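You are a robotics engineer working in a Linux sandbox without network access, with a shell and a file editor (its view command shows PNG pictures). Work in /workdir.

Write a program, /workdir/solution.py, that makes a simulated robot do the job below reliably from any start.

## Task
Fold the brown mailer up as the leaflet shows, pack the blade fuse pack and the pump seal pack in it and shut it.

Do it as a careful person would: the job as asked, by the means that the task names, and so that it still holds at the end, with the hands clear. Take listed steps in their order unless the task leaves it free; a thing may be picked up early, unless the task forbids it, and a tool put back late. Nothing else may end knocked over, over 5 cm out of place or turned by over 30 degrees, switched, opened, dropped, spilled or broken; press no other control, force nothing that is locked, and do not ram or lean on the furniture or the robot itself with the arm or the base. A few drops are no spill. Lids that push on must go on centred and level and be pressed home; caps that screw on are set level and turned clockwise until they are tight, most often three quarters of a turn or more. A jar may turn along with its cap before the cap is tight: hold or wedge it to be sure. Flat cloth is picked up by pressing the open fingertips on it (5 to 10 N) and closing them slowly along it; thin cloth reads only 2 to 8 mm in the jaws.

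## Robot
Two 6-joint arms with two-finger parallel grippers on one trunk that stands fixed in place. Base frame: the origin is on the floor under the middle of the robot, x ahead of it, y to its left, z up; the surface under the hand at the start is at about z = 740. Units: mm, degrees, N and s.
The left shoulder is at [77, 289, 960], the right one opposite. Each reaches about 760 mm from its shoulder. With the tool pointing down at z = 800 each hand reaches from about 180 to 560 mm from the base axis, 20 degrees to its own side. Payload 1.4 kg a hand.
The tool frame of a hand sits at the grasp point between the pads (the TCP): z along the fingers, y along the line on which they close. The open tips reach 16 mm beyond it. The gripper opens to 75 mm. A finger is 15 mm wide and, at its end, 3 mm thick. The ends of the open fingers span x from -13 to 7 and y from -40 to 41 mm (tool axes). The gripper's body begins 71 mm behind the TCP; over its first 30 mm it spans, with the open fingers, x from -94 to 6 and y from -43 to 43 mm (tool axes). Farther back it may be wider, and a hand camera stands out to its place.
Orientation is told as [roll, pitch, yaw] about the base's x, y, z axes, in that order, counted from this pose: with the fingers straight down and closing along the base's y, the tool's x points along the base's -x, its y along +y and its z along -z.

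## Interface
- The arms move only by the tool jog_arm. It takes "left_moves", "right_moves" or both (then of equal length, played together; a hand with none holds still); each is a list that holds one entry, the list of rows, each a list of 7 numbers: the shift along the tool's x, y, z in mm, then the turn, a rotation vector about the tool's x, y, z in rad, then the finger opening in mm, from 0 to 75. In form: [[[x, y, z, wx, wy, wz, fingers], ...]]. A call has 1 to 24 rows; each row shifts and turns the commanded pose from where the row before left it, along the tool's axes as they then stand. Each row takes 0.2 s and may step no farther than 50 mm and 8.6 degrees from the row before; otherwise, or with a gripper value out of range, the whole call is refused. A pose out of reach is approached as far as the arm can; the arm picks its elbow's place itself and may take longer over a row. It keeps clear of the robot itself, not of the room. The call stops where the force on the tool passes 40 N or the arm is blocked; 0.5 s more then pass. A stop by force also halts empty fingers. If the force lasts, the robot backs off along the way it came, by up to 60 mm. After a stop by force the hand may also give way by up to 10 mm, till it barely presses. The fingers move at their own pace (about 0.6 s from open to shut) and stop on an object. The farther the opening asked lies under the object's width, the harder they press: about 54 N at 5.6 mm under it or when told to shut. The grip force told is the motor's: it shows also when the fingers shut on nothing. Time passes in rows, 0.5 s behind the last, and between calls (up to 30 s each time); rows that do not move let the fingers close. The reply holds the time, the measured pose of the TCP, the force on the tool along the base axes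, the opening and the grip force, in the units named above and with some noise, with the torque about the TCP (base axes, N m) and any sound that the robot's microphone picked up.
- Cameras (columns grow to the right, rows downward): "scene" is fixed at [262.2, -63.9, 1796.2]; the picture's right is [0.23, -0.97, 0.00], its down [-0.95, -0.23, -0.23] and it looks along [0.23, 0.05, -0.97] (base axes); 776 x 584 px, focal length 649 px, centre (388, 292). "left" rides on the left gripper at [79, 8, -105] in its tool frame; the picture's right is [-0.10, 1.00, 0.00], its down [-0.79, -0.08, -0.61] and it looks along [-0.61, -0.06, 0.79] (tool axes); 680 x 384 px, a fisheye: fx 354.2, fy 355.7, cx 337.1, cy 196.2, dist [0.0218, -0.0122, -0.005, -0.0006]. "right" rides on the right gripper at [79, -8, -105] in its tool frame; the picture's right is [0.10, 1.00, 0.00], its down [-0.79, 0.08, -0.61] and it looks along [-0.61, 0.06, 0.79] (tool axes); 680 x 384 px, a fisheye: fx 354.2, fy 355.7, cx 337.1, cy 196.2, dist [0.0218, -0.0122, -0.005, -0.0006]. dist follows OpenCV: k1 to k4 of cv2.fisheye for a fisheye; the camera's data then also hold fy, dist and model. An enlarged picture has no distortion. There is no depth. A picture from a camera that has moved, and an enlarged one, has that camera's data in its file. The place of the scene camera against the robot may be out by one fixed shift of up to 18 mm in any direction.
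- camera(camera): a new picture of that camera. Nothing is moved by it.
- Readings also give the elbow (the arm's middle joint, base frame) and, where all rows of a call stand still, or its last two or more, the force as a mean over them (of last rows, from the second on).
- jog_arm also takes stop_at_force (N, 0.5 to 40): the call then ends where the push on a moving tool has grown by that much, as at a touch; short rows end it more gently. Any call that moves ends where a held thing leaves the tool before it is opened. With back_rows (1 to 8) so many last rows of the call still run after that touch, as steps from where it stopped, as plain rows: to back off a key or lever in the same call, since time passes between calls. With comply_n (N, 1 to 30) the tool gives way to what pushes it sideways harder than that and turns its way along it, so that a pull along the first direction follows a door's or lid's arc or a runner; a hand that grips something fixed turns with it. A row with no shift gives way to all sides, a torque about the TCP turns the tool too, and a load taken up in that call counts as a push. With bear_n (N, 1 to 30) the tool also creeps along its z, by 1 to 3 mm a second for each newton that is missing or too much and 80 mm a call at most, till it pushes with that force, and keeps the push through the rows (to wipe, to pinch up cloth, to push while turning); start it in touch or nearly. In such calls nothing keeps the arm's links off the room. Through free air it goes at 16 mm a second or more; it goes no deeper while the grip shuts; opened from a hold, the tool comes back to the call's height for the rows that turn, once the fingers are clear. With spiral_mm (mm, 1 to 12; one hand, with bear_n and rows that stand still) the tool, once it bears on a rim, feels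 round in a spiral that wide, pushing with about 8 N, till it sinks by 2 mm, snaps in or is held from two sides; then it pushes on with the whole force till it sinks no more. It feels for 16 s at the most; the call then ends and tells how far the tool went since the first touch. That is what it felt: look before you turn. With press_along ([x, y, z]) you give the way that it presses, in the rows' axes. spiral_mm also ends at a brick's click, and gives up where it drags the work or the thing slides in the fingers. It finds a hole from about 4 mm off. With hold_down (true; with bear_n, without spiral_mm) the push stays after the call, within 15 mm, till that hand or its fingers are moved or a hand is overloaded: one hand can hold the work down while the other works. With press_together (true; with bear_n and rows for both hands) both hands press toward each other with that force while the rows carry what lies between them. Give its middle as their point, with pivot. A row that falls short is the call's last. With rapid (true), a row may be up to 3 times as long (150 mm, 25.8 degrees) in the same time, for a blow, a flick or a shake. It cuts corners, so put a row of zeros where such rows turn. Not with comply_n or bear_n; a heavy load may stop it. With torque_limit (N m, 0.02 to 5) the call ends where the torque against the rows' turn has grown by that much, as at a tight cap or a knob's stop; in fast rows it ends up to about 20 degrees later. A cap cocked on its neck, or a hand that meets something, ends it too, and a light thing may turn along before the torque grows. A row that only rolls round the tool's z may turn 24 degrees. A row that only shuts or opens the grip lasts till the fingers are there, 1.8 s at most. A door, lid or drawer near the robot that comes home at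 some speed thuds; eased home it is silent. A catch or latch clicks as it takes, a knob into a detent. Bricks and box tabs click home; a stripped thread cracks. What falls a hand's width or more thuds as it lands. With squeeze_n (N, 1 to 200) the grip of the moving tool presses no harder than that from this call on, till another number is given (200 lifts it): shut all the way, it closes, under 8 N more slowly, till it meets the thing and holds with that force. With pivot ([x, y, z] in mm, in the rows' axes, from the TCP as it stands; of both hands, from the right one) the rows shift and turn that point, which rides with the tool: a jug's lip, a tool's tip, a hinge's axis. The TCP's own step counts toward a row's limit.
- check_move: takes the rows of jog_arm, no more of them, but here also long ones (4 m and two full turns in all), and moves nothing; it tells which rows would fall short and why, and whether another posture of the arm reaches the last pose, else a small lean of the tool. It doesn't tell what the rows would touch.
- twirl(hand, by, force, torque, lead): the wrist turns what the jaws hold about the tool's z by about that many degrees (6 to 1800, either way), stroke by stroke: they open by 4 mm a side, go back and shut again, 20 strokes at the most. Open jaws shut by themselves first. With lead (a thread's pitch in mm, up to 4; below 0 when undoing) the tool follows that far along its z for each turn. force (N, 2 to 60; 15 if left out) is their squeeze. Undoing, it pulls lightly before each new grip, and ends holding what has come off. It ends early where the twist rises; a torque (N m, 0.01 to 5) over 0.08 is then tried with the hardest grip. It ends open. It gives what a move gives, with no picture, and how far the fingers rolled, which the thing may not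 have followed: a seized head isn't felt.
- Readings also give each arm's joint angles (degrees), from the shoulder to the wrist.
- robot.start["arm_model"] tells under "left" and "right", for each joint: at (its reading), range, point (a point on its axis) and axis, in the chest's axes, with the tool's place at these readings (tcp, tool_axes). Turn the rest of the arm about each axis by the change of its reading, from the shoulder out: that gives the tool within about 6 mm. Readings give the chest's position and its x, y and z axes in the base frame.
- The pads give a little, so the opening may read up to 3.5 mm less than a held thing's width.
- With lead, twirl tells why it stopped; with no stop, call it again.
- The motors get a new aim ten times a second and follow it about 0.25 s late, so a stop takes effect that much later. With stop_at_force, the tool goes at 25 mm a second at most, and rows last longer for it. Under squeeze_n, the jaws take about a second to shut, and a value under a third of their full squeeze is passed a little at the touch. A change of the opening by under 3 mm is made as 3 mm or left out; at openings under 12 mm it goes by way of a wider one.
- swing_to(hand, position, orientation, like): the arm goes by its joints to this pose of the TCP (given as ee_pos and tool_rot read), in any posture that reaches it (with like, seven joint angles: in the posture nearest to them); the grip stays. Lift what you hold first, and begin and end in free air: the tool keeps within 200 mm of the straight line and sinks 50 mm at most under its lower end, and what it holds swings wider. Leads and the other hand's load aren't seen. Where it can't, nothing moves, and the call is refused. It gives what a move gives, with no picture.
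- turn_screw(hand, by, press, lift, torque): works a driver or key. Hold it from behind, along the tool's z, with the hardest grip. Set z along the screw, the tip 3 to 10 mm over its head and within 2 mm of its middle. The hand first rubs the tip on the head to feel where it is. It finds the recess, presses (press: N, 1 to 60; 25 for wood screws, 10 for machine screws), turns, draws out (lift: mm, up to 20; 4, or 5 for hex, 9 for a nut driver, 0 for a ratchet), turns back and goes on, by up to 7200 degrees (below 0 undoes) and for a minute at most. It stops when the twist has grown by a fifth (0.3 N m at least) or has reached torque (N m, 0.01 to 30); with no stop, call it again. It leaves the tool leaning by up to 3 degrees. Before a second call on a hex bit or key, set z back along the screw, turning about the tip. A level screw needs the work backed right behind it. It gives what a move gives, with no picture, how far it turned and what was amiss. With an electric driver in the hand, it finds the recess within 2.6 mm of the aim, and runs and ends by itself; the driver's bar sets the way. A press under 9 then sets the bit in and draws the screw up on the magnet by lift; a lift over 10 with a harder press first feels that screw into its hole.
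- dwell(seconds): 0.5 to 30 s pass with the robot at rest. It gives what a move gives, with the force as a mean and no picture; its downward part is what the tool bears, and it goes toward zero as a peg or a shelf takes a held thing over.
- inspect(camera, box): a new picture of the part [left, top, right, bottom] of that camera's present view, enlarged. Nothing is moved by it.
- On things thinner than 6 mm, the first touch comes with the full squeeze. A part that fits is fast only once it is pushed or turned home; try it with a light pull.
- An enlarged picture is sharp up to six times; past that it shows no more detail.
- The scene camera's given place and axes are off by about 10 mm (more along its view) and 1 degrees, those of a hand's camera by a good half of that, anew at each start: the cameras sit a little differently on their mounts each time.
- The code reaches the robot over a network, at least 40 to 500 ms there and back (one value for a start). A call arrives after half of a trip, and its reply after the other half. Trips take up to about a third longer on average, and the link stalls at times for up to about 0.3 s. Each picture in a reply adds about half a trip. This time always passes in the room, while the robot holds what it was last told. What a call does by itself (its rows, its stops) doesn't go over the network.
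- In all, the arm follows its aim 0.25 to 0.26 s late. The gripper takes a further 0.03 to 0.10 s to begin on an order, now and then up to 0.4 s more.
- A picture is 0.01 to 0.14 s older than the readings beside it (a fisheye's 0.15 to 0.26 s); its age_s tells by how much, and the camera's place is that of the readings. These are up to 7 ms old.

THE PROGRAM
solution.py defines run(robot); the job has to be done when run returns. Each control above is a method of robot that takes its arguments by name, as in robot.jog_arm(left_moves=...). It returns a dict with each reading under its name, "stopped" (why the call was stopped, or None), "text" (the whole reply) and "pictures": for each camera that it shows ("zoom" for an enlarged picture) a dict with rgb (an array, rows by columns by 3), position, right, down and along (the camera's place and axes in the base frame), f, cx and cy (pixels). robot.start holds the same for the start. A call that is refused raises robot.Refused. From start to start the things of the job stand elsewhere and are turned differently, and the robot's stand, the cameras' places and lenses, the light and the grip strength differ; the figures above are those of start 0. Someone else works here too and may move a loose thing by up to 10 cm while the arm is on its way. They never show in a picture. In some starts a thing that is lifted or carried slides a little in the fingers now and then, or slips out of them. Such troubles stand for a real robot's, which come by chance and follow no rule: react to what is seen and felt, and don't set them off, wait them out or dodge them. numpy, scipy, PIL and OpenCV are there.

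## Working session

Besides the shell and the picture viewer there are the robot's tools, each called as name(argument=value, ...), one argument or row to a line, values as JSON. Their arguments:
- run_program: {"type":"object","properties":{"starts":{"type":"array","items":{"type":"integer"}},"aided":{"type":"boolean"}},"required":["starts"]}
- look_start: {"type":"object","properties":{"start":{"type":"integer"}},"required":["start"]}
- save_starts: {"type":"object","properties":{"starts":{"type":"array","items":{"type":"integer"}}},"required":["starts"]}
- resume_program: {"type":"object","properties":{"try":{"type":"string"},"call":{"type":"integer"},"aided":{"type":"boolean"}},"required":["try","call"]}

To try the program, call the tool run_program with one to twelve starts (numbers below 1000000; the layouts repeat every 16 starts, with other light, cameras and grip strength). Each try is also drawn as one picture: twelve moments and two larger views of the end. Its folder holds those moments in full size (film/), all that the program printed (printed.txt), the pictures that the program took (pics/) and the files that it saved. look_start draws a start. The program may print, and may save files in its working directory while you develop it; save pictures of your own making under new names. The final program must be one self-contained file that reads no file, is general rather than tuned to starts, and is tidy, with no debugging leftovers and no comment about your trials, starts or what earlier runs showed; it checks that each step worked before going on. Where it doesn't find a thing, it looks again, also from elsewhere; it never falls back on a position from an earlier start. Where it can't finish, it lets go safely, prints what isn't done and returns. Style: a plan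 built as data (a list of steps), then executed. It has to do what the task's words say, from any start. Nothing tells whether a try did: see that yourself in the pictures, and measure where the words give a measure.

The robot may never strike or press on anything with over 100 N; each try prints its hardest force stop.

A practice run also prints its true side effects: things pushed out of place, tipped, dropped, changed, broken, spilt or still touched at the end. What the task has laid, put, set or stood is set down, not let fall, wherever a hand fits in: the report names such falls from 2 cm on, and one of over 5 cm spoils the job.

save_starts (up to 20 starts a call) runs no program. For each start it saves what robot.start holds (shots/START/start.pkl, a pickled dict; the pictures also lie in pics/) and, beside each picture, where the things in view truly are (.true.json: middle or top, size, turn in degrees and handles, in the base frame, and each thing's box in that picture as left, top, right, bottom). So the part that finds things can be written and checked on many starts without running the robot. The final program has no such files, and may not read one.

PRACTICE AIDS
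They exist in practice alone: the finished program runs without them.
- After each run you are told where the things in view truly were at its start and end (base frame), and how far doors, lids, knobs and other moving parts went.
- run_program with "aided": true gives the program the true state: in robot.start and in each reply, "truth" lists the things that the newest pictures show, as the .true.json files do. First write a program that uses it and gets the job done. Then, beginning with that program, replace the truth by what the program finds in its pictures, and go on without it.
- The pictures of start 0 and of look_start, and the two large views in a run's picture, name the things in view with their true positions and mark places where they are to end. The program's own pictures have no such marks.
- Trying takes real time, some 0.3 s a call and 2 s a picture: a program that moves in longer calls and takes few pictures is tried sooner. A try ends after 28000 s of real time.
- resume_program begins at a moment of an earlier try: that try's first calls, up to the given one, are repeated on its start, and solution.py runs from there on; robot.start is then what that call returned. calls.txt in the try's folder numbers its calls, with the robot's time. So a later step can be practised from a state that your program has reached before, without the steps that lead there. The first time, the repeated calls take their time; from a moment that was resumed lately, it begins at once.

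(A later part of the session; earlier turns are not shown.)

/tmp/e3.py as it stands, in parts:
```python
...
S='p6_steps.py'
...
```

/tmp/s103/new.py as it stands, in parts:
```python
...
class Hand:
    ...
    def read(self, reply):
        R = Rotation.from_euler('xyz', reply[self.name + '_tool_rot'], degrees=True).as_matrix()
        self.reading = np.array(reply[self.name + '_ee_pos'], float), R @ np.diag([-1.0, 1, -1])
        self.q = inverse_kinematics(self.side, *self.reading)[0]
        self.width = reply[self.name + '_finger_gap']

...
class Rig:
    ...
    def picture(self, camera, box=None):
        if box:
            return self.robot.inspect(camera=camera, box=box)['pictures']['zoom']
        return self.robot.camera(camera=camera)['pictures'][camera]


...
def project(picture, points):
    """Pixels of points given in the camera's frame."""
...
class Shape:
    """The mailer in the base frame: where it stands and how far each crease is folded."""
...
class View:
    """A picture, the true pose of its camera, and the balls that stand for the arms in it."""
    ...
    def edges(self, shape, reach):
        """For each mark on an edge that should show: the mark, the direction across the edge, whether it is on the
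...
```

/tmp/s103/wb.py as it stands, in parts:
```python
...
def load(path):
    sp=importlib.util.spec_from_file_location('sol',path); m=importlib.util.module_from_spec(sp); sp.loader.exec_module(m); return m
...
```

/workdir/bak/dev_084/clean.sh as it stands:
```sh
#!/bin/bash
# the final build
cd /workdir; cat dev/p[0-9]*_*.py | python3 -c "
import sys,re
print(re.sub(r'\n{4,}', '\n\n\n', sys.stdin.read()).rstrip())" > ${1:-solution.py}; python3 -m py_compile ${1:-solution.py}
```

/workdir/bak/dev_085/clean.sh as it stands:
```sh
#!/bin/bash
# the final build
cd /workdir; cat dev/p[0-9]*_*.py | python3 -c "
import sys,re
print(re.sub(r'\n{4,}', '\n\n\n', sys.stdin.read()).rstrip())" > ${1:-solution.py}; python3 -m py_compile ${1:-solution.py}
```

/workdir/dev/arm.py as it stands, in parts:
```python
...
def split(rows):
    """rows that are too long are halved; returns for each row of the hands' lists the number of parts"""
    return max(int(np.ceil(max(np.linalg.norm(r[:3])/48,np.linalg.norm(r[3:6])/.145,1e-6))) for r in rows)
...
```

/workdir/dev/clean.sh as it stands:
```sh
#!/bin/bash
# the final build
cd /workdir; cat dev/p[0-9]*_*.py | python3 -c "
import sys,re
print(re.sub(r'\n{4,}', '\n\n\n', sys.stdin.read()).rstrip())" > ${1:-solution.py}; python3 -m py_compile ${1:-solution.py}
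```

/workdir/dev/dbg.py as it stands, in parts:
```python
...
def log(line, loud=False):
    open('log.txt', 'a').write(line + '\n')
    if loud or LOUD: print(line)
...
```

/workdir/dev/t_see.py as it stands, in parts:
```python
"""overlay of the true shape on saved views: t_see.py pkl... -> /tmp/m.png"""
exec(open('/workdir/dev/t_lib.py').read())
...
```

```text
truly, parts that move: brown mailer right outer wall turns from 90 (shut) to 0 (open) degrees: -0 at the start, -0 to 90.5 on the way, 89.6 at the end; brown mailer right wall top turns from 90 (shut) to 0 (open) degrees: 0 at the start, -0.3 to 89.1 on the way, 87.6 at the end; brown mailer right back ear turns from 90 (shut) to 0 (open) degrees: 0 at the start, -7.8 to 148.5 on the way, 89.5 at the end; brown mailer right inner wall turns from 90 (shut) to 0 (open) degrees: 0 at the start, 0 to 113.2 on the way, 91.8 at the end; brown mailer right front ear turns from 90 (shut) to 0 (open) degrees: -0 at the start, -12 to 151.8 on the way, 89.5 at the end; brown mailer right lid wing turns from 90 (shut) to 0 (open) degrees: 0 at the start, -0.1 to 156.6 on the way, 93.8 at the end; brown mailer back wall turns from 90 (shut) to 0 (open) degrees: -0 at the start, -0 to 98.1 on the way, 90.9 at the end; brown mailer front wall turns from 90 (shut) to 0 (open) degrees: 0 at the start, 0 to 142.1 on the way, 89.4 at the end
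steps 0 1 3 3 3 4 6 7 8 10 9 12 11 14 13 16 15 18 19 20 22 23 24 25 26 27 28 29 30 31 32 33 DONE t=1247

start 306: the program ran to its end; ended at 1353 s after 638 calls; force stops 0; side effects: none; picture: runs/091_start306/film.png
truly, at the start (base frame, mm): brown mailer middle [451.0, -157.0, 741.0], turned -89.0 degrees; blade fuse pack middle [485.0, 198.0, 749.0], turned -86.0 degrees; brown mailer inside top [455.0, -157.0, 743.0], turned -89.0 degrees; pump seal pack middle [463.0, -492.0, 749.0], turned -89.0 degrees; brown mailer right front ear middle [368.0, -279.0, 741.0], turned to -0.0 degrees (shut 90.0, open 0.0); brown mailer right inner wall middle [457.0, -356.0, 741.0], turned to 0.0 degrees (shut 90.0, open 0.0); brown mailer left inner wall middle [446.0, 42.0, 741.0], turned to 0.0 degrees (shut 90.0, open 0.0); brown mailer right wall top middle [456.0, -322.0, 741.0], turned to 0.0 degrees (shut 90.0, open 0.0)
truly, at the end (base frame, mm): brown mailer middle [358.0, -3.0, 741.0], turned -92.0 degrees; brown mailer left wall top middle [361.0, 92.0, 805.0], turned to 89.0 degrees (shut 90.0, open 0.0); brown mailer right wall top middle [355.0, -98.0, 805.0], turned to 88.2 degrees (shut 90.0, open 0.0); brown mailer right front ear middle [324.0, -97.0, 772.0], turned to 89.5 degrees (shut 90.0, open 0.0); brown mailer left outer wall middle [361.0, 95.0, 773.0], turned to 89.6 degrees (shut 90.0, open 0.0); brown mailer right outer wall middle [355.0, -102.0, 773.0], turned to 89.6 degrees (shut 90.0, open 0.0); brown mailer left inner wall middle [361.0, 88.0, 774.0], turned to 90.4 degrees (shut 90.0, open 0.0); brown mailer right inner wall middle [355.0, -95.0, 774.0], turned to 91.2 degrees (shut 90.0, open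 0.0); brown mailer left lid wing middle [362.0, 82.0, 779.0], turned to 94.0 degrees (shut 90.0, open 0.0); brown mailer right lid wing middle [357.0, -89.0, 779.0], turned to 93.1 degrees (shut 90.0, open 0.0)
truly, parts that move: brown mailer right front ear turns from 90 (shut) to 0 (open) degrees: -0 at the start, -12.1 to 154 on the way, 89.5 at the end; brown mailer right inner wall turns from 90 (shut) to 0 (open) degrees: 0 at the start, 0 to 110.5 on the way, 91.2 at the end; brown mailer left inner wall turns from 90 (shut) to 0 (open) degrees: 0 at the start, 0 to 108.9 on the way, 90.4 at the end; brown mailer right wall top turns from 90 (shut) to 0 (open) degrees: 0 at the start, -0.3 to 89.4 on the way, 88.2 at the end; brown mailer right outer wall turns from 90 (shut) to 0 (open) degrees: -0 at the start, -0 to 90.5 on the way, 89.6 at the end; brown mailer front wall turns from 90 (shut) to 0 (open) degrees: 0 at the start, -0.2 to 142.2 on the way, 89.3 at the end; brown mailer right back ear turns from 90 (shut) to 0 (open) degrees: 0 at the start, -7.9 to 152.7 on the way, 89.5 at the end; brown mailer back wall turns from 90 (shut) to 0 (open) degrees: -0 at the start, -0 to 99 on the way, 91.1 at the end
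steps 0 1 3 3 3 4 6 7 8 10 9 12 11 14 13 16 15 18 19 20 22 23 24 25 26 27 28 29 30 31 32 33 DONE t=1352

start 203: the program ran to its end; ended at 1353 s after 648 calls; force stops 0; side effects: none; picture: runs/091_start203/film.png
truly, at the start (base frame, mm): brown mailer middle [297.0, 18.0, 741.0], turned -97.0 degrees; blade fuse pack middle [356.0, 364.0, 749.0], turned -99.0 degrees; brown mailer inside top [301.0, 18.0, 743.0], turned -97.0 degrees; pump seal pack middle [293.0, -334.0, 749.0], turned -81.0 degrees; brown mailer right outer wall middle [282.0, -111.0, 741.0], turned to -0.0 degrees (shut 90.0, open 0.0); brown mailer right wall top middle [278.0, -146.0, 741.0], turned to 0.0 degrees (shut 90.0, open 0.0); brown mailer right back ear middle [369.0, -111.0, 741.0], turned to 0.0 degrees (shut 90.0, open 0.0); brown mailer right inner wall middle [274.0, -180.0, 741.0], turned to 0.0 degrees (shut 90.0, open 0.0); brown mailer right front ear middle [197.0, -91.0, 741.0], turned to -0.0 degrees (shut 90.0, open 0.0); brown mailer back wall middle [385.0, 8.0, 741.0], turned to -0.0 degrees (shut 90.0, open 0.0); brown mailer right lid wing middle [458.0, -112.0, 741.0], turned to 0.0 degrees (shut 90.0, open 0.0); brown mailer left outer wall middle [313.0, 147.0, 741.0], turned to -0.0 degrees (shut 90.0, open 0.0); brown mailer left wall top middle [317.0, 182.0, 741.0], turned to 0.0 degrees (shut 90.0, open 0.0); brown mailer left inner wall middle [321.0, 216.0, 741.0], turned to 0.0 degrees (shut 90.0, open 0.0); brown mailer left front ear middle [225.0, 147.0, 741.0], turned to -0.0 degrees (shut 90.0, open 0.0); brown mailer front wall middle [210.0, 28.0, 741.0], turned to 0.0 degrees (shut 90.0, open 0.0)
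truly, at the end (base frame, mm): brown mailer middle [387.0, -10.0, 741.0], turned -92.0 degrees; brown mailer right wall top middle [383.0, -105.0, 805.0], turned to 88.2 degrees (shut 90.0, open 0.0); brown mailer left wall top middle [391.0, 85.0, 805.0], turned to 88.9 degrees (shut 90.0, open 0.0); brown mailer left front ear middle [359.0, 86.0, 772.0], turned to 89.5 degrees (shut 90.0, open 0.0); brown mailer right outer wall middle [383.0, -109.0, 773.0], turned to 89.6 degrees (shut 90.0, open 0.0); brown mailer left outer wall middle [391.0, 88.0, 773.0], turned to 89.6 degrees (shut 90.0, open 0.0); brown mailer right inner wall middle [383.0, -102.0, 774.0], turned to 91.1 degrees (shut 90.0, open 0.0); brown mailer left inner wall middle [391.0, 81.0, 774.0], turned to 90.5 degrees (shut 90.0, open 0.0); brown mailer left lid wing middle [392.0, 75.0, 779.0], turned to 94.2 degrees (shut 90.0, open 0.0); brown mailer right lid wing middle [384.0, -95.0, 779.0], turned to 94.3 degrees (shut 90.0, open 0.0)
truly, parts that move: brown mailer right outer wall turns from 90 (shut) to 0 (open) degrees: -0 at the start, -0 to 90.5 on the way, 89.6 at the end; brown mailer right wall top turns from 90 (shut) to 0 (open) degrees: 0 at the start, -0.3 to 89.5 on the way, 88.2 at the end; brown mailer right back ear turns from 90 (shut) to 0 (open) degrees: 0 at the start, -8.3 to 151.4 on the way, 89.5 at the end; brown mailer right inner wall turns from 90 (shut) to 0 (open) degrees: 0 at the start, 0 to 114.6 on the way, 91.1 at the end; brown mailer right front ear turns from 90 (shut) to 0 (open) degrees: -0 at the start, -11.7 to 154.7 on the way, 89.5 at the end; brown mailer back wall turns from 90 (shut) to 0 (open) degrees: -0 at the start, -0 to 99.5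 on the way, 91.2 at the end; brown mailer right lid wing turns from 90 (shut) to 0 (open) degrees: 0 at the start, -0.2 to 157.5 on the way, 94.3 at the end; brown mailer left outer wall turns from 90 (shut) to 0 (open) degrees: -0 at the start, -0.2 to 90.4 on the way, 89.6 at the end
steps 0 2 3 3 4 6 7 8 10 9 12 11 14 13 16 15 18 19 20 22 23 24 25 26 27 28 29 30 31 32 33 DONE t=1353

start 333: the program ran to its end; ended at 1437 s after 662 calls; force stops 0; side effects: none; picture: runs/091_start333/film.png
truly, at the start (base frame, mm): brown mailer middle [287.0, -42.0, 741.0], turned -86.0 degrees; blade fuse pack middle [302.0, 243.0, 749.0], turned -10.0 degrees; brown mailer inside top [291.0, -42.0, 743.0], turned -86.0 degrees; pump seal pack middle [314.0, -417.0, 749.0], turned -99.0 degrees; brown mailer left outer wall middle [278.0, 87.0, 741.0], turned to -0.0 degrees (shut 90.0, open 0.0); brown mailer left wall top middle [275.0, 122.0, 741.0], turned to 0.0 degrees (shut 90.0, open 0.0); brown mailer left front ear middle [192.0, 71.0, 741.0], turned to -0.0 degrees (shut 90.0, open 0.0); brown mailer left back ear middle [365.0, 84.0, 741.0], turned to 0.0 degrees (shut 90.0, open 0.0); brown mailer left inner wall middle [273.0, 156.0, 741.0], turned to 0.0 degrees (shut 90.0, open 0.0); brown mailer front wall middle [200.0, -49.0, 741.0], turned to 0.0 degrees (shut 90.0, open 0.0); brown mailer back wall middle [375.0, -36.0, 741.0], turned to -0.0 degrees (shut 90.0, open 0.0); brown mailer right outer wall middle [296.0, -172.0, 741.0], turned to -0.0 degrees (shut 90.0, open 0.0); brown mailer right wall top middle [299.0, -207.0, 741.0], turned to 0.0 degrees (shut 90.0, open 0.0); brown mailer right inner wall middle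 [301.0, -241.0, 741.0], turned to 0.0 degrees (shut 90.0, open 0.0); brown mailer left lid wing middle [453.0, 80.0, 741.0], turned to 0.0 degrees (shut 90.0, open 0.0); brown mailer right front ear middle [209.0, -168.0, 741.0], turned to -0.0 degrees (shut 90.0, open 0.0)
truly, at the end (base frame, mm): brown mailer middle [378.0, 5.0, 741.0], turned -91.0 degrees; brown mailer inside top [382.0, 5.0, 743.0], turned -91.0 degrees; brown mailer left wall top middle [381.0, 100.0, 805.0], turned to 89.1 degrees (shut 90.0, open 0.0); brown mailer right wall top middle [376.0, -91.0, 805.0], turned to 88.0 degrees (shut 90.0, open 0.0); brown mailer left front ear middle [349.0, 100.0, 772.0], turned to 89.5 degrees (shut 90.0, open 0.0); brown mailer left outer wall middle [381.0, 103.0, 773.0], turned to 89.6 degrees (shut 90.0, open 0.0); brown mailer right front ear middle [344.0, -90.0, 772.0], turned to 89.5 degrees (shut 90.0, open 0.0); brown mailer right outer wall middle [376.0, -94.0, 773.0], turned to 89.6 degrees (shut 90.0, open 0.0); brown mailer left inner wall middle [381.0, 96.0, 774.0], turned to 90.3 degrees (shut 90.0, open 0.0); brown mailer right inner wall middle [376.0, -87.0, 774.0], turned to 91.4 degrees (shut 90.0, open 0.0); brown mailer left lid wing middle [381.0, 90.0, 779.0], turned to 93.0 degrees (shut 90.0, open 0.0); brown mailer right lid wing middle [377.0, -81.0, 779.0], turned to 93.3 degrees (shut 90.0, open 0.0)
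truly, parts that move: brown mailer left outer wall turns from 90 (shut) to 0 (open) degrees: -0 at the start, -0.3 to 90.4 on the way, 89.6 at the end; brown mailer left wall top turns from 90 (shut) to 0 (open) degrees: 0 at the start, -0.3 to 99.5 on the way, 89.1 at the end; brown mailer left front ear turns from 90 (shut) to 0 (open) degrees: -0 at the start, -10.2 to 154.1 on the way, 89.5 at the end; brown mailer left back ear turns from 90 (shut) to 0 (open) degrees: 0 at the start, -8.5 to 149.5 on the way, 89.5 at the end; brown mailer left inner wall turns from 90 (shut) to 0 (open) degrees: 0 at the start, 0 to 111.4 on the way, 90.3 at the end; brown mailer front wall turns from 90 (shut) to 0 (open) degrees: 0 at the start, 0 to 141.3 on the way, 89.2 at the end; brown mailer back wall turns from 90 (shut) to 0 (open) degrees: -0 at the start, -0 to 99 on the way, 91.2 at the end; brown mailer right outer wall turns from 90 (shut) to 0 (open) degrees: -0 at the start, -0 to 90.5 on the way, 89.6 at the end
steps 0 1 3 3 4 6 7 8 10 9 12 11 14 13 16 15 18 19 20 22 23 24 25 26 27 28 29 30 31 32 33 DONE t=1436

start 313: the program ran to its end; ended at 605 s after 320 calls; force stops 0; side effects: spares box right inner is still touched; picture: runs/091_start313/film.png
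truly, at the start (base frame, mm): brown mailer middle [486.0, 45.0, 741.0], turned -151.0 degrees; blade fuse pack middle [458.0, 309.0, 749.0], turned -114.0 degrees; brown mailer inside top [488.0, 41.0, 743.0], turned -151.0 degrees; pump seal pack middle [454.0, -340.0, 749.0], turned -109.0 degrees; brown mailer right inner wall middle [311.0, -51.0, 741.0], turned to 0.0 degrees (shut 90.0, open 0.0); brown mailer right wall top middle [341.0, -34.0, 741.0], turned to 0.0 degrees (shut 90.0, open 0.0); brown mailer right outer wall middle [372.0, -18.0, 741.0], turned to -0.0 degrees (shut 90.0, open 0.0); brown mailer right back ear middle [422.0, -89.0, 741.0], turned to 0.0 degrees (shut 90.0, open 0.0); brown mailer right front ear middle [339.0, 63.0, 741.0], turned to -0.0 degrees (shut 90.0, open 0.0); brown mailer right lid wing middle [473.0, -161.0, 741.0], turned to 0.0 degrees (shut 90.0, open 0.0); brown mailer back wall middle [528.0, -33.0, 741.0], turned to -0.0 degrees (shut 90.0, open 0.0); brown mailer front wall middle [444.0, 122.0, 741.0], turned to 0.0 degrees (shut 90.0, open 0.0); brown mailer lid middle [570.0, -108.0, 741.0], turned to -0.0 degrees (shut 90.0, open 0.0); brown mailer tuck flap middle [609.0, -181.0, 741.0], turned to -0.0 degrees (shut 90.0, open 0.0); brown mailer left back ear middle [633.0, 26.0, 741.0], turned to 0.0 degrees (shut 90.0, open 0.0); brown mailer left outer wall middle [600.0, 107.0, 741.0], turned to -0.0 degrees (shut 90.0, open 0.0)
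truly, at the end (base frame, mm): brown mailer middle [370.0, -1.0, 742.0], turned -92.0 degrees; blade fuse pack middle [470.0, 371.0, 749.0], turned 178.0 degrees; brown mailer inside top [374.0, -1.0, 743.0], turned -92.0 degrees; pump seal pack middle [449.0, -398.0, 749.0], turned 179.0 degrees; brown mailer right inner wall middle [362.0, -200.0, 741.0], turned to 0.2 degrees (shut 90.0, open 0.0); brown mailer right wall top middle [364.0, -166.0, 741.0], turned to -0.2 degrees (shut 90.0, open 0.0); brown mailer right outer wall middle [365.0, -131.0, 741.0], turned to -0.0 degrees (shut 90.0, open 0.0); brown mailer right front ear middle [332.0, -92.0, 774.0], turned to 94.5 degrees (shut 90.0, open 0.0); brown mailer right back ear middle [403.0, -97.0, 775.0], turned to 89.0 degrees (shut 90.0, open 0.0); brown mailer right lid wing middle [434.0, -114.0, 859.0], turned to 1.5 degrees (shut 90.0, open 0.0); brown mailer front wall middle [311.0, 1.0, 773.0], turned to 85.0 degrees (shut 90.0, open 0.0); brown mailer back wall middle [431.0, -3.0, 773.0], turned to 80.9 degrees (shut 90.0, open 0.0); brown mailer left lid wing middle [443.0, 107.0, 859.0], turned to 0.1 degrees (shut 90.0, open 0.0); brown mailer lid middle [439.0, -3.0, 859.0], turned to 6.4 degrees (shut 90.0, open 0.0); brown mailer left front ear middle [315.0, 121.0, 771.0], turned to -1.2 degrees (shut 90.0, open 0.0); brown mailer tuck flap middle [443.0, -4.0, 941.0], turned to 0.0 degrees (shut 90.0, open 0.0)
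truly, parts that move: brown mailer right inner wall turns from 90 (shut) to 0 (open) degrees: 0 at the start, 0 to 0.3 on the way, 0.2 at the end; brown mailer right wall top turns from 90 (shut) to 0 (open) degrees: 0 at the start, -0.3 to 0.2 on the way, -0.2 at the end; brown mailer right outer wall turns from 90 (shut) to 0 (open) degrees: -0 at the start, -0 to 0.8 on the way, -0 at the end; brown mailer right back ear turns from 90 (shut) to 0 (open) degrees: 0 at the start, -7.8 to 149.7 on the way, 89 at the end; brown mailer right front ear turns from 90 (shut) to 0 (open) degrees: -0 at the start, -12.9 to 157.8 on the way, 94.5 at the end; brown mailer right lid wing turns from 90 (shut) to 0 (open) degrees: 0 at the start, 0 to 9 on the way, 1.5 at the end; brown mailer back wall turns from 90 (shut) to 0 (open) degrees: -0 at the start, -0 to 98 on the way, 80.9 at the end; brown mailer front wall turns from 90 (shut) to 0 (open) degrees: 0 at the start, -0.3 to 142.5 on the way, 85 at the end
Stopped: the right hand gets no hold on the side flap.
FAILED 14 fold the left back ear in call 320 | ['', '', '', 'eBR=93(89)']
steps 0 1 2 3 3 3 3 4 6 7 8 10 9 12 11 14  t=605

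start 337: the program ran to its end; ended at 1326 s after 634 calls; force stops 0; side effects: none; picture: runs/091_start337/film.png
truly, at the start (base frame, mm): brown mailer middle [437.0, -188.0, 741.0], turned -92.0 degrees; blade fuse pack middle [407.0, 262.0, 749.0], turned 86.0 degrees; brown mailer inside top [441.0, -188.0, 743.0], turned -92.0 degrees; pump seal pack middle [399.0, -504.0, 749.0], turned -74.0 degrees; brown mailer right inner wall middle [429.0, -387.0, 741.0], turned to 0.0 degrees (shut 90.0, open 0.0); brown mailer right front ear middle [346.0, -304.0, 741.0], turned to -0.0 degrees (shut 90.0, open 0.0); brown mailer right wall top middle [430.0, -353.0, 741.0], turned to 0.0 degrees (shut 90.0, open 0.0); brown mailer right outer wall middle [432.0, -318.0, 741.0], turned to -0.0 degrees (shut 90.0, open 0.0); brown mailer left inner wall middle [446.0, 11.0, 741.0], turned to 0.0 degrees (shut 90.0, open 0.0)
truly, at the end (base frame, mm): brown mailer middle [371.0, -4.0, 741.0], turned -91.0 degrees; brown mailer left wall top middle [373.0, 92.0, 805.0], turned to 90.4 degrees (shut 90.0, open 0.0); brown mailer right wall top middle [369.0, -99.0, 805.0], turned to 88.2 degrees (shut 90.0, open 0.0); brown mailer left front ear middle [341.0, 92.0, 772.0], turned to 89.5 degrees (shut 90.0, open 0.0); brown mailer left outer wall middle [373.0, 95.0, 773.0], turned to 89.6 degrees (shut 90.0, open 0.0); brown mailer right outer wall middle [369.0, -102.0, 773.0], turned to 89.6 degrees (shut 90.0, open 0.0); brown mailer left inner wall middle [373.0, 88.0, 773.0], turned to 89.0 degrees (shut 90.0, open 0.0); brown mailer right inner wall middle [369.0, -95.0, 774.0], turned to 91.2 degrees (shut 90.0, open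 0.0); brown mailer left lid wing middle [374.0, 81.0, 779.0], turned to 94.5 degrees (shut 90.0, open 0.0); brown mailer right lid wing middle [370.0, -90.0, 779.0], turned to 92.7 degrees (shut 90.0, open 0.0)
truly, parts that move: brown mailer right inner wall turns from 90 (shut) to 0 (open) degrees: 0 at the start, 0 to 113.3 on the way, 91.2 at the end; brown mailer right front ear turns from 90 (shut) to 0 (open) degrees: -0 at the start, -12.9 to 151.9 on the way, 89.5 at the end; brown mailer right wall top turns from 90 (shut) to 0 (open) degrees: 0 at the start, -0.3 to 88.4 on the way, 88.2 at the end; brown mailer right outer wall turns from 90 (shut) to 0 (open) degrees: -0 at the start, -0 to 90.4 on the way, 89.6 at the end; brown mailer left inner wall turns from 90 (shut) to 0 (open) degrees: 0 at the start, 0 to 112.4 on the way, 89 at the end; brown mailer front wall turns from 90 (shut) to 0 (open) degrees: 0 at the start, 0 to 142.5 on the way, 89.2 at the end; brown mailer right back ear turns from 90 (shut) to 0 (open) degrees: 0 at the start, -7.9 to 150.3 on the way, 89.5 at the end; brown mailer back wall turns from 90 (shut) to 0 (open) degrees: -0 at the start, -0 to 98.9 on the way, 91.2 at the end
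steps 0 1 3 3 4 6 7 8 10 9 12 11 14 13 16 15 18 19 20 22 23 24 25 26 27 28 29 30 31 32 33 DONE t=1326

start 344: the program ran to its end; ended at 1257 s after 690 calls; force stops 0; side effects: none; picture: runs/091_start344/film.png
truly, at the start (base frame, mm): brown mailer middle [468.0, 72.0, 741.0], turned -58.0 degrees; blade fuse pack middle [467.0, 336.0, 749.0], turned 96.0 degrees; brown mailer inside top [472.0, 74.0, 743.0], turned -58.0 degrees; pump seal pack middle [496.0, -270.0, 749.0], turned -55.0 degrees; brown mailer left outer wall middle [400.0, 183.0, 741.0], turned to -0.0 degrees (shut 90.0, open 0.0); brown mailer left front ear middle [332.0, 129.0, 741.0], turned to -0.0 degrees (shut 90.0, open 0.0); brown mailer left wall top middle [382.0, 213.0, 741.0], turned to 0.0 degrees (shut 90.0, open 0.0); brown mailer left inner wall middle [364.0, 242.0, 741.0], turned to 0.0 degrees (shut 90.0, open 0.0); brown mailer left back ear middle [479.0, 220.0, 741.0], turned to 0.0 degrees (shut 90.0, open 0.0); brown mailer front wall middle [394.0, 26.0, 741.0], turned to 0.0 degrees (shut 90.0, open 0.0); brown mailer back wall middle [543.0, 119.0, 741.0], turned to -0.0 degrees (shut 90.0, open 0.0); brown mailer left lid wing middle [559.0, 258.0, 741.0], turned to 0.0 degrees (shut 90.0, open 0.0); brown mailer lid middle [617.0, 164.0, 741.0], turned to -0.0 degrees (shut 90.0, open 0.0); brown mailer right front ear middle [457.0, -75.0, 741.0], turned to -0.0 degrees (shut 90.0, open 0.0); brown mailer right outer wall middle [536.0, -38.0, 741.0], turned to -0.0 degrees (shut 90.0, open 0.0); brown mailer right back ear middle [605.0, 16.0, 741.0], turned to 0.0 degrees (shut 90.0, open 0.0)
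truly, at the end (base frame, mm): brown mailer right wall top middle [363.0, -102.0, 805.0], turned to 87.3 degrees (shut 90.0, open 0.0); brown mailer left wall top middle [369.0, 88.0, 805.0], turned to 88.9 degrees (shut 90.0, open 0.0); brown mailer right front ear middle [331.0, -101.0, 772.0], turned to 89.5 degrees (shut 90.0, open 0.0); brown mailer right outer wall middle [363.0, -105.0, 773.0], turned to 89.6 degrees (shut 90.0, open 0.0); brown mailer left front ear middle [337.0, 89.0, 772.0], turned to 89.5 degrees (shut 90.0, open 0.0); brown mailer right inner wall middle [363.0, -98.0, 774.0], turned to 92.0 degrees (shut 90.0, open 0.0); brown mailer left outer wall middle [369.0, 92.0, 773.0], turned to 89.6 degrees (shut 90.0, open 0.0); brown mailer right lid wing middle [364.0, -93.0, 779.0], turned to 92.5 degrees (shut 90.0, open 0.0); brown mailer left inner wall middle [369.0, 84.0, 774.0], turned to 90.4 degrees (shut 90.0, open 0.0); brown mailer left lid wing middle [369.0, 79.0, 779.0], turned to 93.0 degrees (shut 90.0, open 0.0)
truly, parts that move: brown mailer left outer wall turns from 90 (shut) to 0 (open) degrees: -0 at the start, -0.3 to 90.4 on the way, 89.6 at the end; brown mailer left front ear turns from 90 (shut) to 0 (open) degrees: -0 at the start, -11.9 to 151 on the way, 89.5 at the end; brown mailer left wall top turns from 90 (shut) to 0 (open) degrees: 0 at the start, -0.3 to 99.3 on the way, 88.9 at the end; brown mailer left inner wall turns from 90 (shut) to 0 (open) degrees: 0 at the start, 0 to 111.7 on the way, 90.4 at the end; brown mailer left back ear turns from 90 (shut) to 0 (open) degrees: 0 at the start, -7.7 to 156.4 on the way, 89.5 at the end; brown mailer front wall turns from 90 (shut) to 0 (open) degrees: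 0 at the start, 0 to 142.1 on the way, 89.2 at the end; brown mailer back wall turns from 90 (shut) to 0 (open) degrees: -0 at the start, -0 to 96.6 on the way, 91.2 at the end; brown mailer left lid wing turns from 90 (shut) to 0 (open) degrees: 0 at the start, 0 to 155.5 on the way, 93 at the end
steps 0 1 2 3 3 3 3 3 4 6 7 8 10 9 12 11 14 13 16 15 18 19 20 22 23 24 25 26 27 28 29 30 31 32 33 DONE t=1257
```

```bash
cd /workdir; ls -la solution.py; grep -v '^      \.\|!!' runs/091_start313/log.txt | tail -32; echo; tail -32 runs/091_start313/log.txt | cut -c1-220; echo; grep -v '^      \.\|!!' runs/091_start348/log.txt | tail -16
```

```text
-rw-r--r-- 1 agent agent 107038 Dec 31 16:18 solution.py
   #106 375,8,-125 d6,10,2 q813/847 v3
3 slide the blank to the middle call 106 t=164
   #116 380,6,-99 d5,10,1 q789/818 v3
3 slide the blank to the middle call 116 t=184
   #126 371,1,-92 d5,10,2 q786/815 v3
4 calibrate the arms there call 126 t=200
   cal [9, 9] 0.69
   #172 369,0,-92 d3,9,2 q782/810 v3
6 lift the front and back walls call 172 t=277
   #176 368,0,-92 d2,9,2 q420/436 v2
   #211 363,-1,-92 d3,9,2 q655/685 v3 F=62 B=46
7 fold the back wall up call 211 t=363
   #215 364,-3,-93 d3,9,1 q425/446 v2
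   #233 364,-3,-93 d3,9,1 q301/314 v2 B=83 lid=4(7)
8 fold the front wall up call 233 t=415
   #240 364,-3,-93 d3,9,1 q174/190 v2 F=87
10 fold the right back ear in call 240 t=454
   #257 364,-2,-93 d3,10,1 q316/323 v2 L19 B=72 eBR=89
9 straighten the back wall call 257 t=497
   #268 364,-2,-93 d3,10,1 q227/239 v2 B=81
12 fold the right front ear in call 268 t=514
   #285 364,-1,-93 d3,11,1 q285/300 v2 L11 F=78 eFR=90(95)
11 straighten the front wall call 285 t=556
   #293 365,-1,-93 d4,11,1 q235/249 v2 F=86
14 fold the left back ear in call 293 t=569
   #298 364,-2,-92 d3,9,2 q478/499 v3
   #302 368,-0,-92 d4,8,1 q241/250 v2
   #307 367,2,-92 d3,10,1 q437/452 v3
   #311 371,4,-91 d4,8,2 q244/251 v2
   #316 371,5,-91 d4,9,2 q438/452 v3
   #320 374,8,-91 d4,9,1 q243/246 v2 eBR=93(89)
FAILED 14 fold the left back ear in call 320 | ['', '', '', 'eBR=93(89)']

      .280 fold_ear r[66 -39 15] e[-1 -3 -1] p[0.2 -1.4 1.7] g0 |  | 361 -12 -94
      .282 fold_ear r[184 -10 92] e[1 17 5] p[0 0 0] g0 | eFR=95 | 361 -12 -94
      .283 see r[231 -24 227] e[-0 -1 -6] p[0 0 0] g0 |  | 361 -12 -94
   #285 364,-1,-93 d3,11,1 q285/300 v2 L11 F=78 eFR=90(95)
11 straighten the front wall call 285 t=556
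      .286 straighten r[64 -90 39] e[4 -5 -6] p[0 0 0] g0 |  | 361 -12 -94
      .287 straighten r[58 -70 47] e[-2 3 -3] p[-0  0.4 0.1] g0 | F=81 | 361 -12 -94
      .288 straighten r[58 -62 48] e[-2 1 -3] p[0.2 1.1 0.3] g0 | F=88 | 361 -12 -94
      .289 straighten r[58 -57 48] e[-2 0 -4] p[0.4 1 0.5] g0 | F=92 | 361 -12 -94
      .290 straighten r[51 -69 115] e[-9 8 6] p[0 0 0] g0 | F=85 | 361 -12 -94
      .291 see r[231 -26 234] e[0 -2 1] p[0 0 0] g0 |  | 361 -12 -94
   #293 365,-1,-93 d4,11,1 q235/249 v2 F=86
14 fold the left back ear in call 293 t=569
      .294 release l[180  1 62] e[0 7 6] p[-0 0 0] g64 |  | 361 -11 -94
      .295 see l[227 -45 239] e[-1 -0 6] p[-0 0 0] g64 |  | 361 -11 -94
   #298 364,-2,-92 d3,9,2 q478/499 v3
      .299 press r[175 -1  7] e[-5 -1 7] p[0 0 0] g64 |  | 364 -8 -93
      .300 press r[167 -4 11] e[-7 -4 6] p[0  0 -22] g64 |  | 364 -8 -93
   #302 368,-0,-92 d4,8,1 q241/250 v2
      .303 release r[168 -3 63] e[-1 7 2] p[0 0 0] g64 |  | 364 -8 -93
      .304 see r[231 -28 234] e[-0 -1 1] p[0 0 0] g64 |  | 364 -8 -93
   #307 367,2,-92 d3,10,1 q437/452 v3
      .308 press r[176 -1  7] e[-4 -1 7] p[0 0 0] g64 |  | 367 -4 -93
      .309 press r[168 -4 11] e[-8 -3 6] p[0  0 -22] g64 |  | 367 -4 -93
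   #311 371,4,-91 d4,8,2 q244/251 v2
      .312 release r[169 -2 62] e[-1 8 1] p[0 0 0] g64 |  | 367 -4 -93
      .313 see r[230 -31 234] e[-0 -1 1] p[0 0 0] g64 |  | 367 -4 -93
   #316 371,5,-91 d4,9,2 q438/452 v3
      .317 press r[176 -1  7] e[-4 -1 7] p[0 0 0] g64 | B=81 | 370 -1 -92
      .318 press r[173 -4 10] e[-2 -3 6] p[0  0 -22] g64 |  | 370 -1 -92
   #320 374,8,-91 d4,9,1 q243/246 v2 eBR=93(89)
FAILED 14 fold the left back ear in call 320 | ['', '', '', 'eBR=93(89)']

30 fold the right wing call 599 t=1067
   #613 372,-18,-88 d3,-2,0 q189/193 v2 L18 tk=-1 wL=89(95) wR=94
31 fold the tuck flap call 613 t=1106
   #633 373,-18,-88 d4,-2,0 q456/466 v3 L84 lid=5 tk=73
32 tilt the lid call 633 t=1141
   #644 373,-18,-88 d4,-2,0 q428/435 v3 L74 lid=21(19) tk=72
33 shut the lid call 644 t=1159
   #653 373,-18,-88 d4,-2,0 q126/130 v2 L19 lid=49(46) tk=110(115)
   #668 368,-19,-90 d2,-2,-1 q304/315 v3 lid=84(91) tk=89
33 shut the lid call 668 t=1208
   #679 368,-19,-90 d2,-2,-1 q346/353 v3 lid=85(91) tk=89
33 shut the lid call 679 t=1243
   #690 368,-20,-90 d2,-3,-1 q319/329 v3 lid=84(91) tk=89
33 shut the lid call 690 t=1277
   #701 368,-20,-90 d2,-2,-1 q322/327 v3 lid=85(92) tk=88
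FAILED 33 shut the lid call 701 | ['lid=85(92) tk=88']
```

View /workdir/runs/091_start313/film.png

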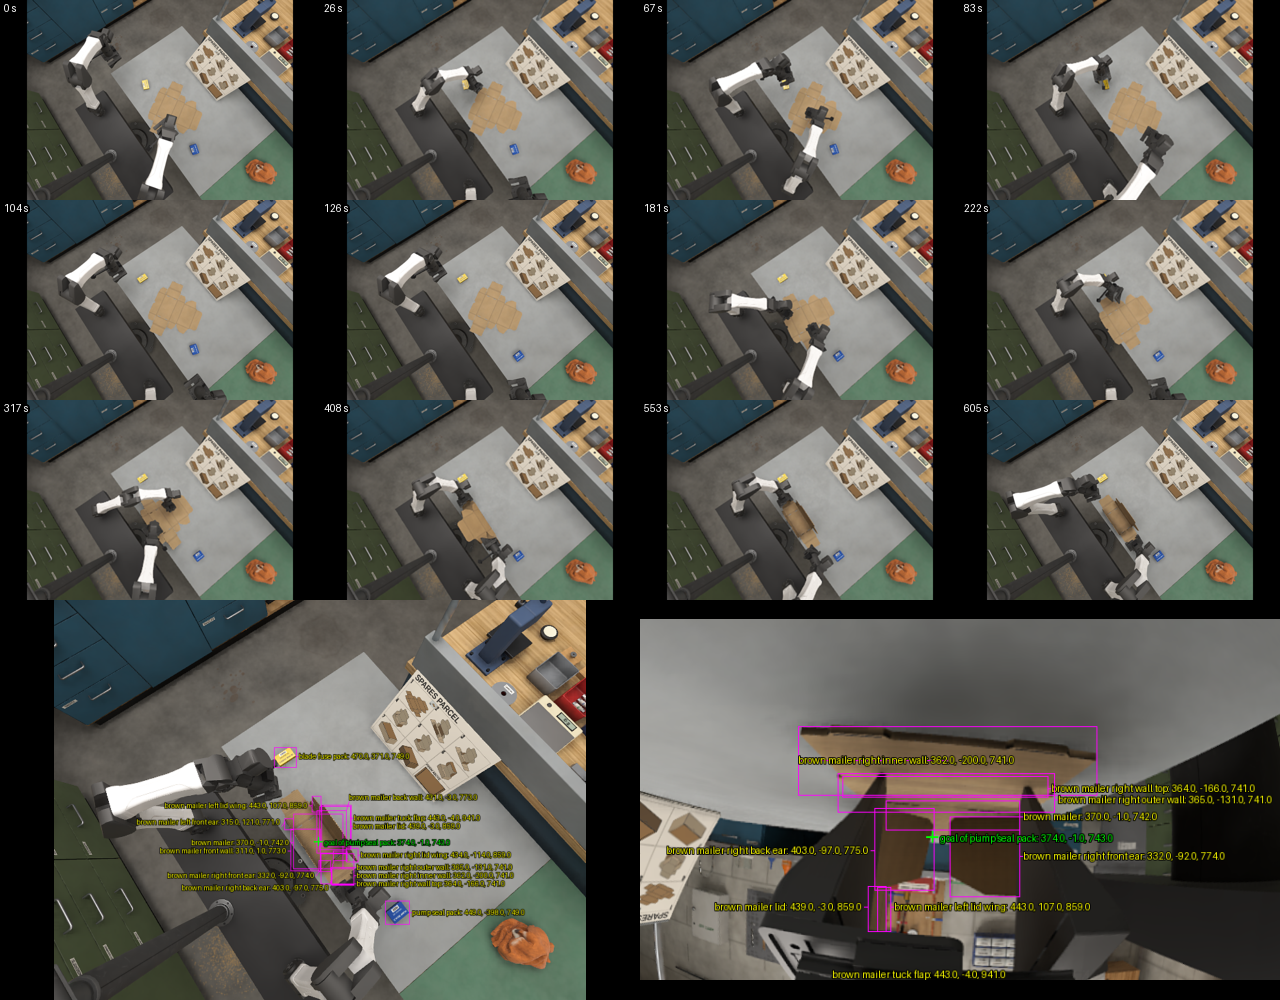

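```bash
cd /workdir; python3 - <<'E'
import glob,re
for r in sorted(glob.glob('runs/08[47]_*')+glob.glob('runs/091_*')):
    L=open(r+'/log.txt').read()
    o=[]
    for m in re.finditer(r'press ([lr])\[([-\d\. ]+)\] e\[[^\]]*\] p\[-?0 +-?0 -22\]',L):
        v=[float(x) for x in m.group(2).split()]
        if v[0]>120: o.append(m.group(1)+'%d,%d,%d'%tuple(v))
    lid=re.findall(r'lid=(\d+)(?:\((\d+)\))? tk=\S+\n(?:33|$|FAILED)',L); last=re.findall(r'   #\d+ .*',L)[-1:] 
    d=re.findall(r' d(-?\d+,-?\d+,-?\d+)',L)
    print(r[5:],'L%d'%(int(r.split('start')[1])%16),*o[:5],'| d',d[len(d)//2] if d else '','|',re.findall(r'lid=\S+',last[0]) if last else '')
E
ls dev/*.py | tr '\n' ' '; ls /tmp/*.py | tr '\n' ' '
```

```text
084_start19 L3 l176,-5,5 r179,-7,6 | d -1,-1,0 | ['lid=92']
084_start22 L6 l178,-8,6 r179,-4,7 | d 3,-3,-0 | ['lid=92']
084_start23 L7 l180,-8,6 r177,-7,7 | d 8,-7,-2 | []
084_start26 L10 l181,-6,4 r178,-4,4 | d -7,-1,-0 | ['lid=92']
084_start31 L15 l176,-5,5 r176,-3,8 | d -8,5,1 | ['lid=92']
084_start32 L0 l177,-9,8 r178,-6,5 | d 2,-15,-2 | ['lid=94(92)']
084_start36 L4 l177,-8,6 r176,-2,7 | d -1,-1,1 | ['lid=93']
084_start37 L5 l181,-5,6 r175,-4,7 | d 8,-5,-1 | ['lid=92']
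084_start40 L8 l181,-8,4 r178,-7,6 | d -6,2,-0 | ['lid=93']
084_start43 L11 l180,-1,3 r180,-6,5 | d -9,10,1 | ['lid=92']
084_start45 L13 l180,-5,5 r174,-5,6 | d -4,-3,-1 | ['lid=92']
084_start46 L14 l178,-5,5 r178,-4,5 | d -8,-5,-1 | ['lid=93']
087_start103 L7 | d  | 
087_start200 L8 l178,-6,5 r177,-7,6 | d -5,1,0 | ['lid=92']
087_start201 L9 l178,-5,5 r173,-5,9 r168,-4,9 r175,-4,9 | d 4,9,2 | ['lid=92']
087_start205 L13 l179,-6,4 r178,-4,6 | d -4,-4,-1 | ['lid=92']
087_start206 L14 l177,-4,5 r182,-4,5 | d -9,-5,-0 | ['lid=92']
087_start212 L4 l177,-7,6 r176,-3,7 | d -2,1,-0 | ['lid=92']
087_start215 L7 l177,-6,7 r176,-6,7 | d 10,-7,-1 | ['lid=92']
087_start23 L7 l178,-7,6 r177,-6,7 | d 8,-7,-1 | ['lid=92']
087_start27 L11 l179,-5,4 r177,-3,5 | d -8,9,1 | ['lid=92']
087_start39 L7 l179,-8,8 r179,-5,8 | d 10,-6,-1 | ['lid=92']
087_start55 L7 l177,-7,7 r180,-6,6 | d 9,-6,-2 | ['lid=92']
087_start7 L7 l179,-7,6 r179,-3,7 | d 9,-7,-1 | ['lid=92']
091_start103 L7 l179,-6,8 r182,-4,7 | d 8,-5,-2 | ['lid=92']
091_start203 L11 l178,-1,3 r180,-5,5 | d -8,9,1 | ['lid=92']
091_start300 L12 l180,-6,6 r178,-6,6 | d 4,-2,-1 | ['lid=92']
091_start303 L15 l178,-7,4 r175,-5,7 | d -7,5,1 | ['lid=92']
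091_start306 L2 l181,-5,5 r181,-3,6 | d 5,5,1 | ['lid=92']
091_start313 L9 l177,-4,7 r167,-4,11 r168,-4,11 r173,-4,10 | d 3,9,1 | []
091_start323 L3 l181,-5,5 r177,-7,7 | d -1,-1,-0 | ['lid=93']
091_start333 L13 l183,-3,5 r174,-3,7 | d -5,-4,-1 | ['lid=92']
091_start337 L1 l181,1,4 r178,-5,5 | d -3,6,1 | ['lid=92']
091_start344 L8 l181,-6,4 r179,-5,6 | d -5,2,0 | ['lid=93']
091_start346 L10 l179,-3,4 r180,-4,4 | d -7,-1,0 | ['lid=92']
091_start348 L12 l182,-8,6 r178,-8,5 | d 4,-1,0 | ['lid=85(92)']
dev/arm.py dev/clr.py dev/core.py dev/dbg.py dev/ed.py dev/exp.py dev/fake.py dev/flatfit.py dev/kin.py dev/model.py dev/mont.py dev/p1_geom.py dev/p2_arm.py dev/p3_mailer.py dev/p4_vision.py dev/p4b_see.py dev/p5_base.py dev/p6_steps.py dev/t_lib.py dev/t_old.py dev/t_reg.py dev/t_search.py dev/t_see.py dev/t_set.py dev/tm.py dev/xs.py /tmp/a.py /tmp/arms.py /tmp/c1.py /tmp/c2.py /tmp/c3.py /tmp/cl.py /tmp/clean.py /tmp/e1.py /tmp/e2.py /tmp/e3.py /tmp/e4.py /tmp/e5.py /tmp/h.py /tmp/k1.py /tmp/p2.py /tmp/p3.py /tmp/p4.py /tmp/path.py /tmp/pr.py /tmp/rect.py /tmp/sol.py /tmp/t.py /tmp/t2.py /tmp/t3.py /tmp/t4.py /tmp/t5.py /tmp/t6.py /tmp/t7.py /tmp/top.py /tmp/w1.py /tmp/w2.py 
```

```bash
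cd /workdir; dev/clean.sh /tmp/s103/new.py; cat > /tmp/s103/ovl.py <<'E'
import sys,pickle,numpy as np,cv2,importlib.util
sp=importlib.util.spec_from_file_location('sol','/tmp/s103/new.py'); S=importlib.util.module_from_spec(sp); sp.loader.exec_module(S)
d=pickle.load(open(sys.argv[1],'rb')); sh=S.Shape(*d['after']); ims=[]
V=[S.View({**v['meta'],'rgb':cv2.imdecode(v['png'],1)},v['place'],v['axes'],v['balls']) for v in d['views']]
for v in V:
    im=cv2.resize(v.picture['rgb'],None,fx=2,fy=2,interpolation=cv2.INTER_CUBIC)
    m,_,o,st=v.edges(sh,3); px=S.project(v.picture,(sh.points[m]-v.place)@v.axes)*2+0.5
    for p,oo,s in zip(px,o,st.max(1)): cv2.circle(im,(int(p[0]),int(p[1])),2,((0,255,0) if oo else (0,255,255)) if s>0.5 else (255,0,0),-1)
    c=px.mean(0).astype(int); y=max(0,c[1]-300); x=max(0,c[0]-340); t=np.zeros((600,680,3),'u1'); q=im[y:y+600,x:x+680]; t[:q.shape[0],:q.shape[1]]=q; ims.append(t)
cv2.imwrite('/tmp/m.png',np.hstack(ims)[...,::-1])
print({k:round(v) for k,v in sh.angles.items()}); print({k:round(v) for k,v in d['ang'].items()})
E
python3 /tmp/s103/ovl.py runs/091_start348/see_0701.pkl
```

```text
{'front': 90, 'back': 90, 'lid': 85, 'tuck': 88, 'left front ear': 90, 'left back ear': 90, 'left wing': 90, 'left outer': 90, 'left top': 90, 'left inner': 90, 'right front ear': 90, 'right back ear': 90, 'right wing': 95, 'right outer': 90, 'right top': 90, 'right inner': 90}
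{'right front ear': 90, 'right outer': 90, 'front': 89, 'right top': 88, 'left front ear': 90, 'left top': 89, 'left inner': 90, 'right inner': 91, 'left outer': 90, 'right back ear': 90, 'left back ear': 90, 'back': 91, 'lid': 92, 'left wing': 95, 'tuck': 88, 'right wing': 95}
```

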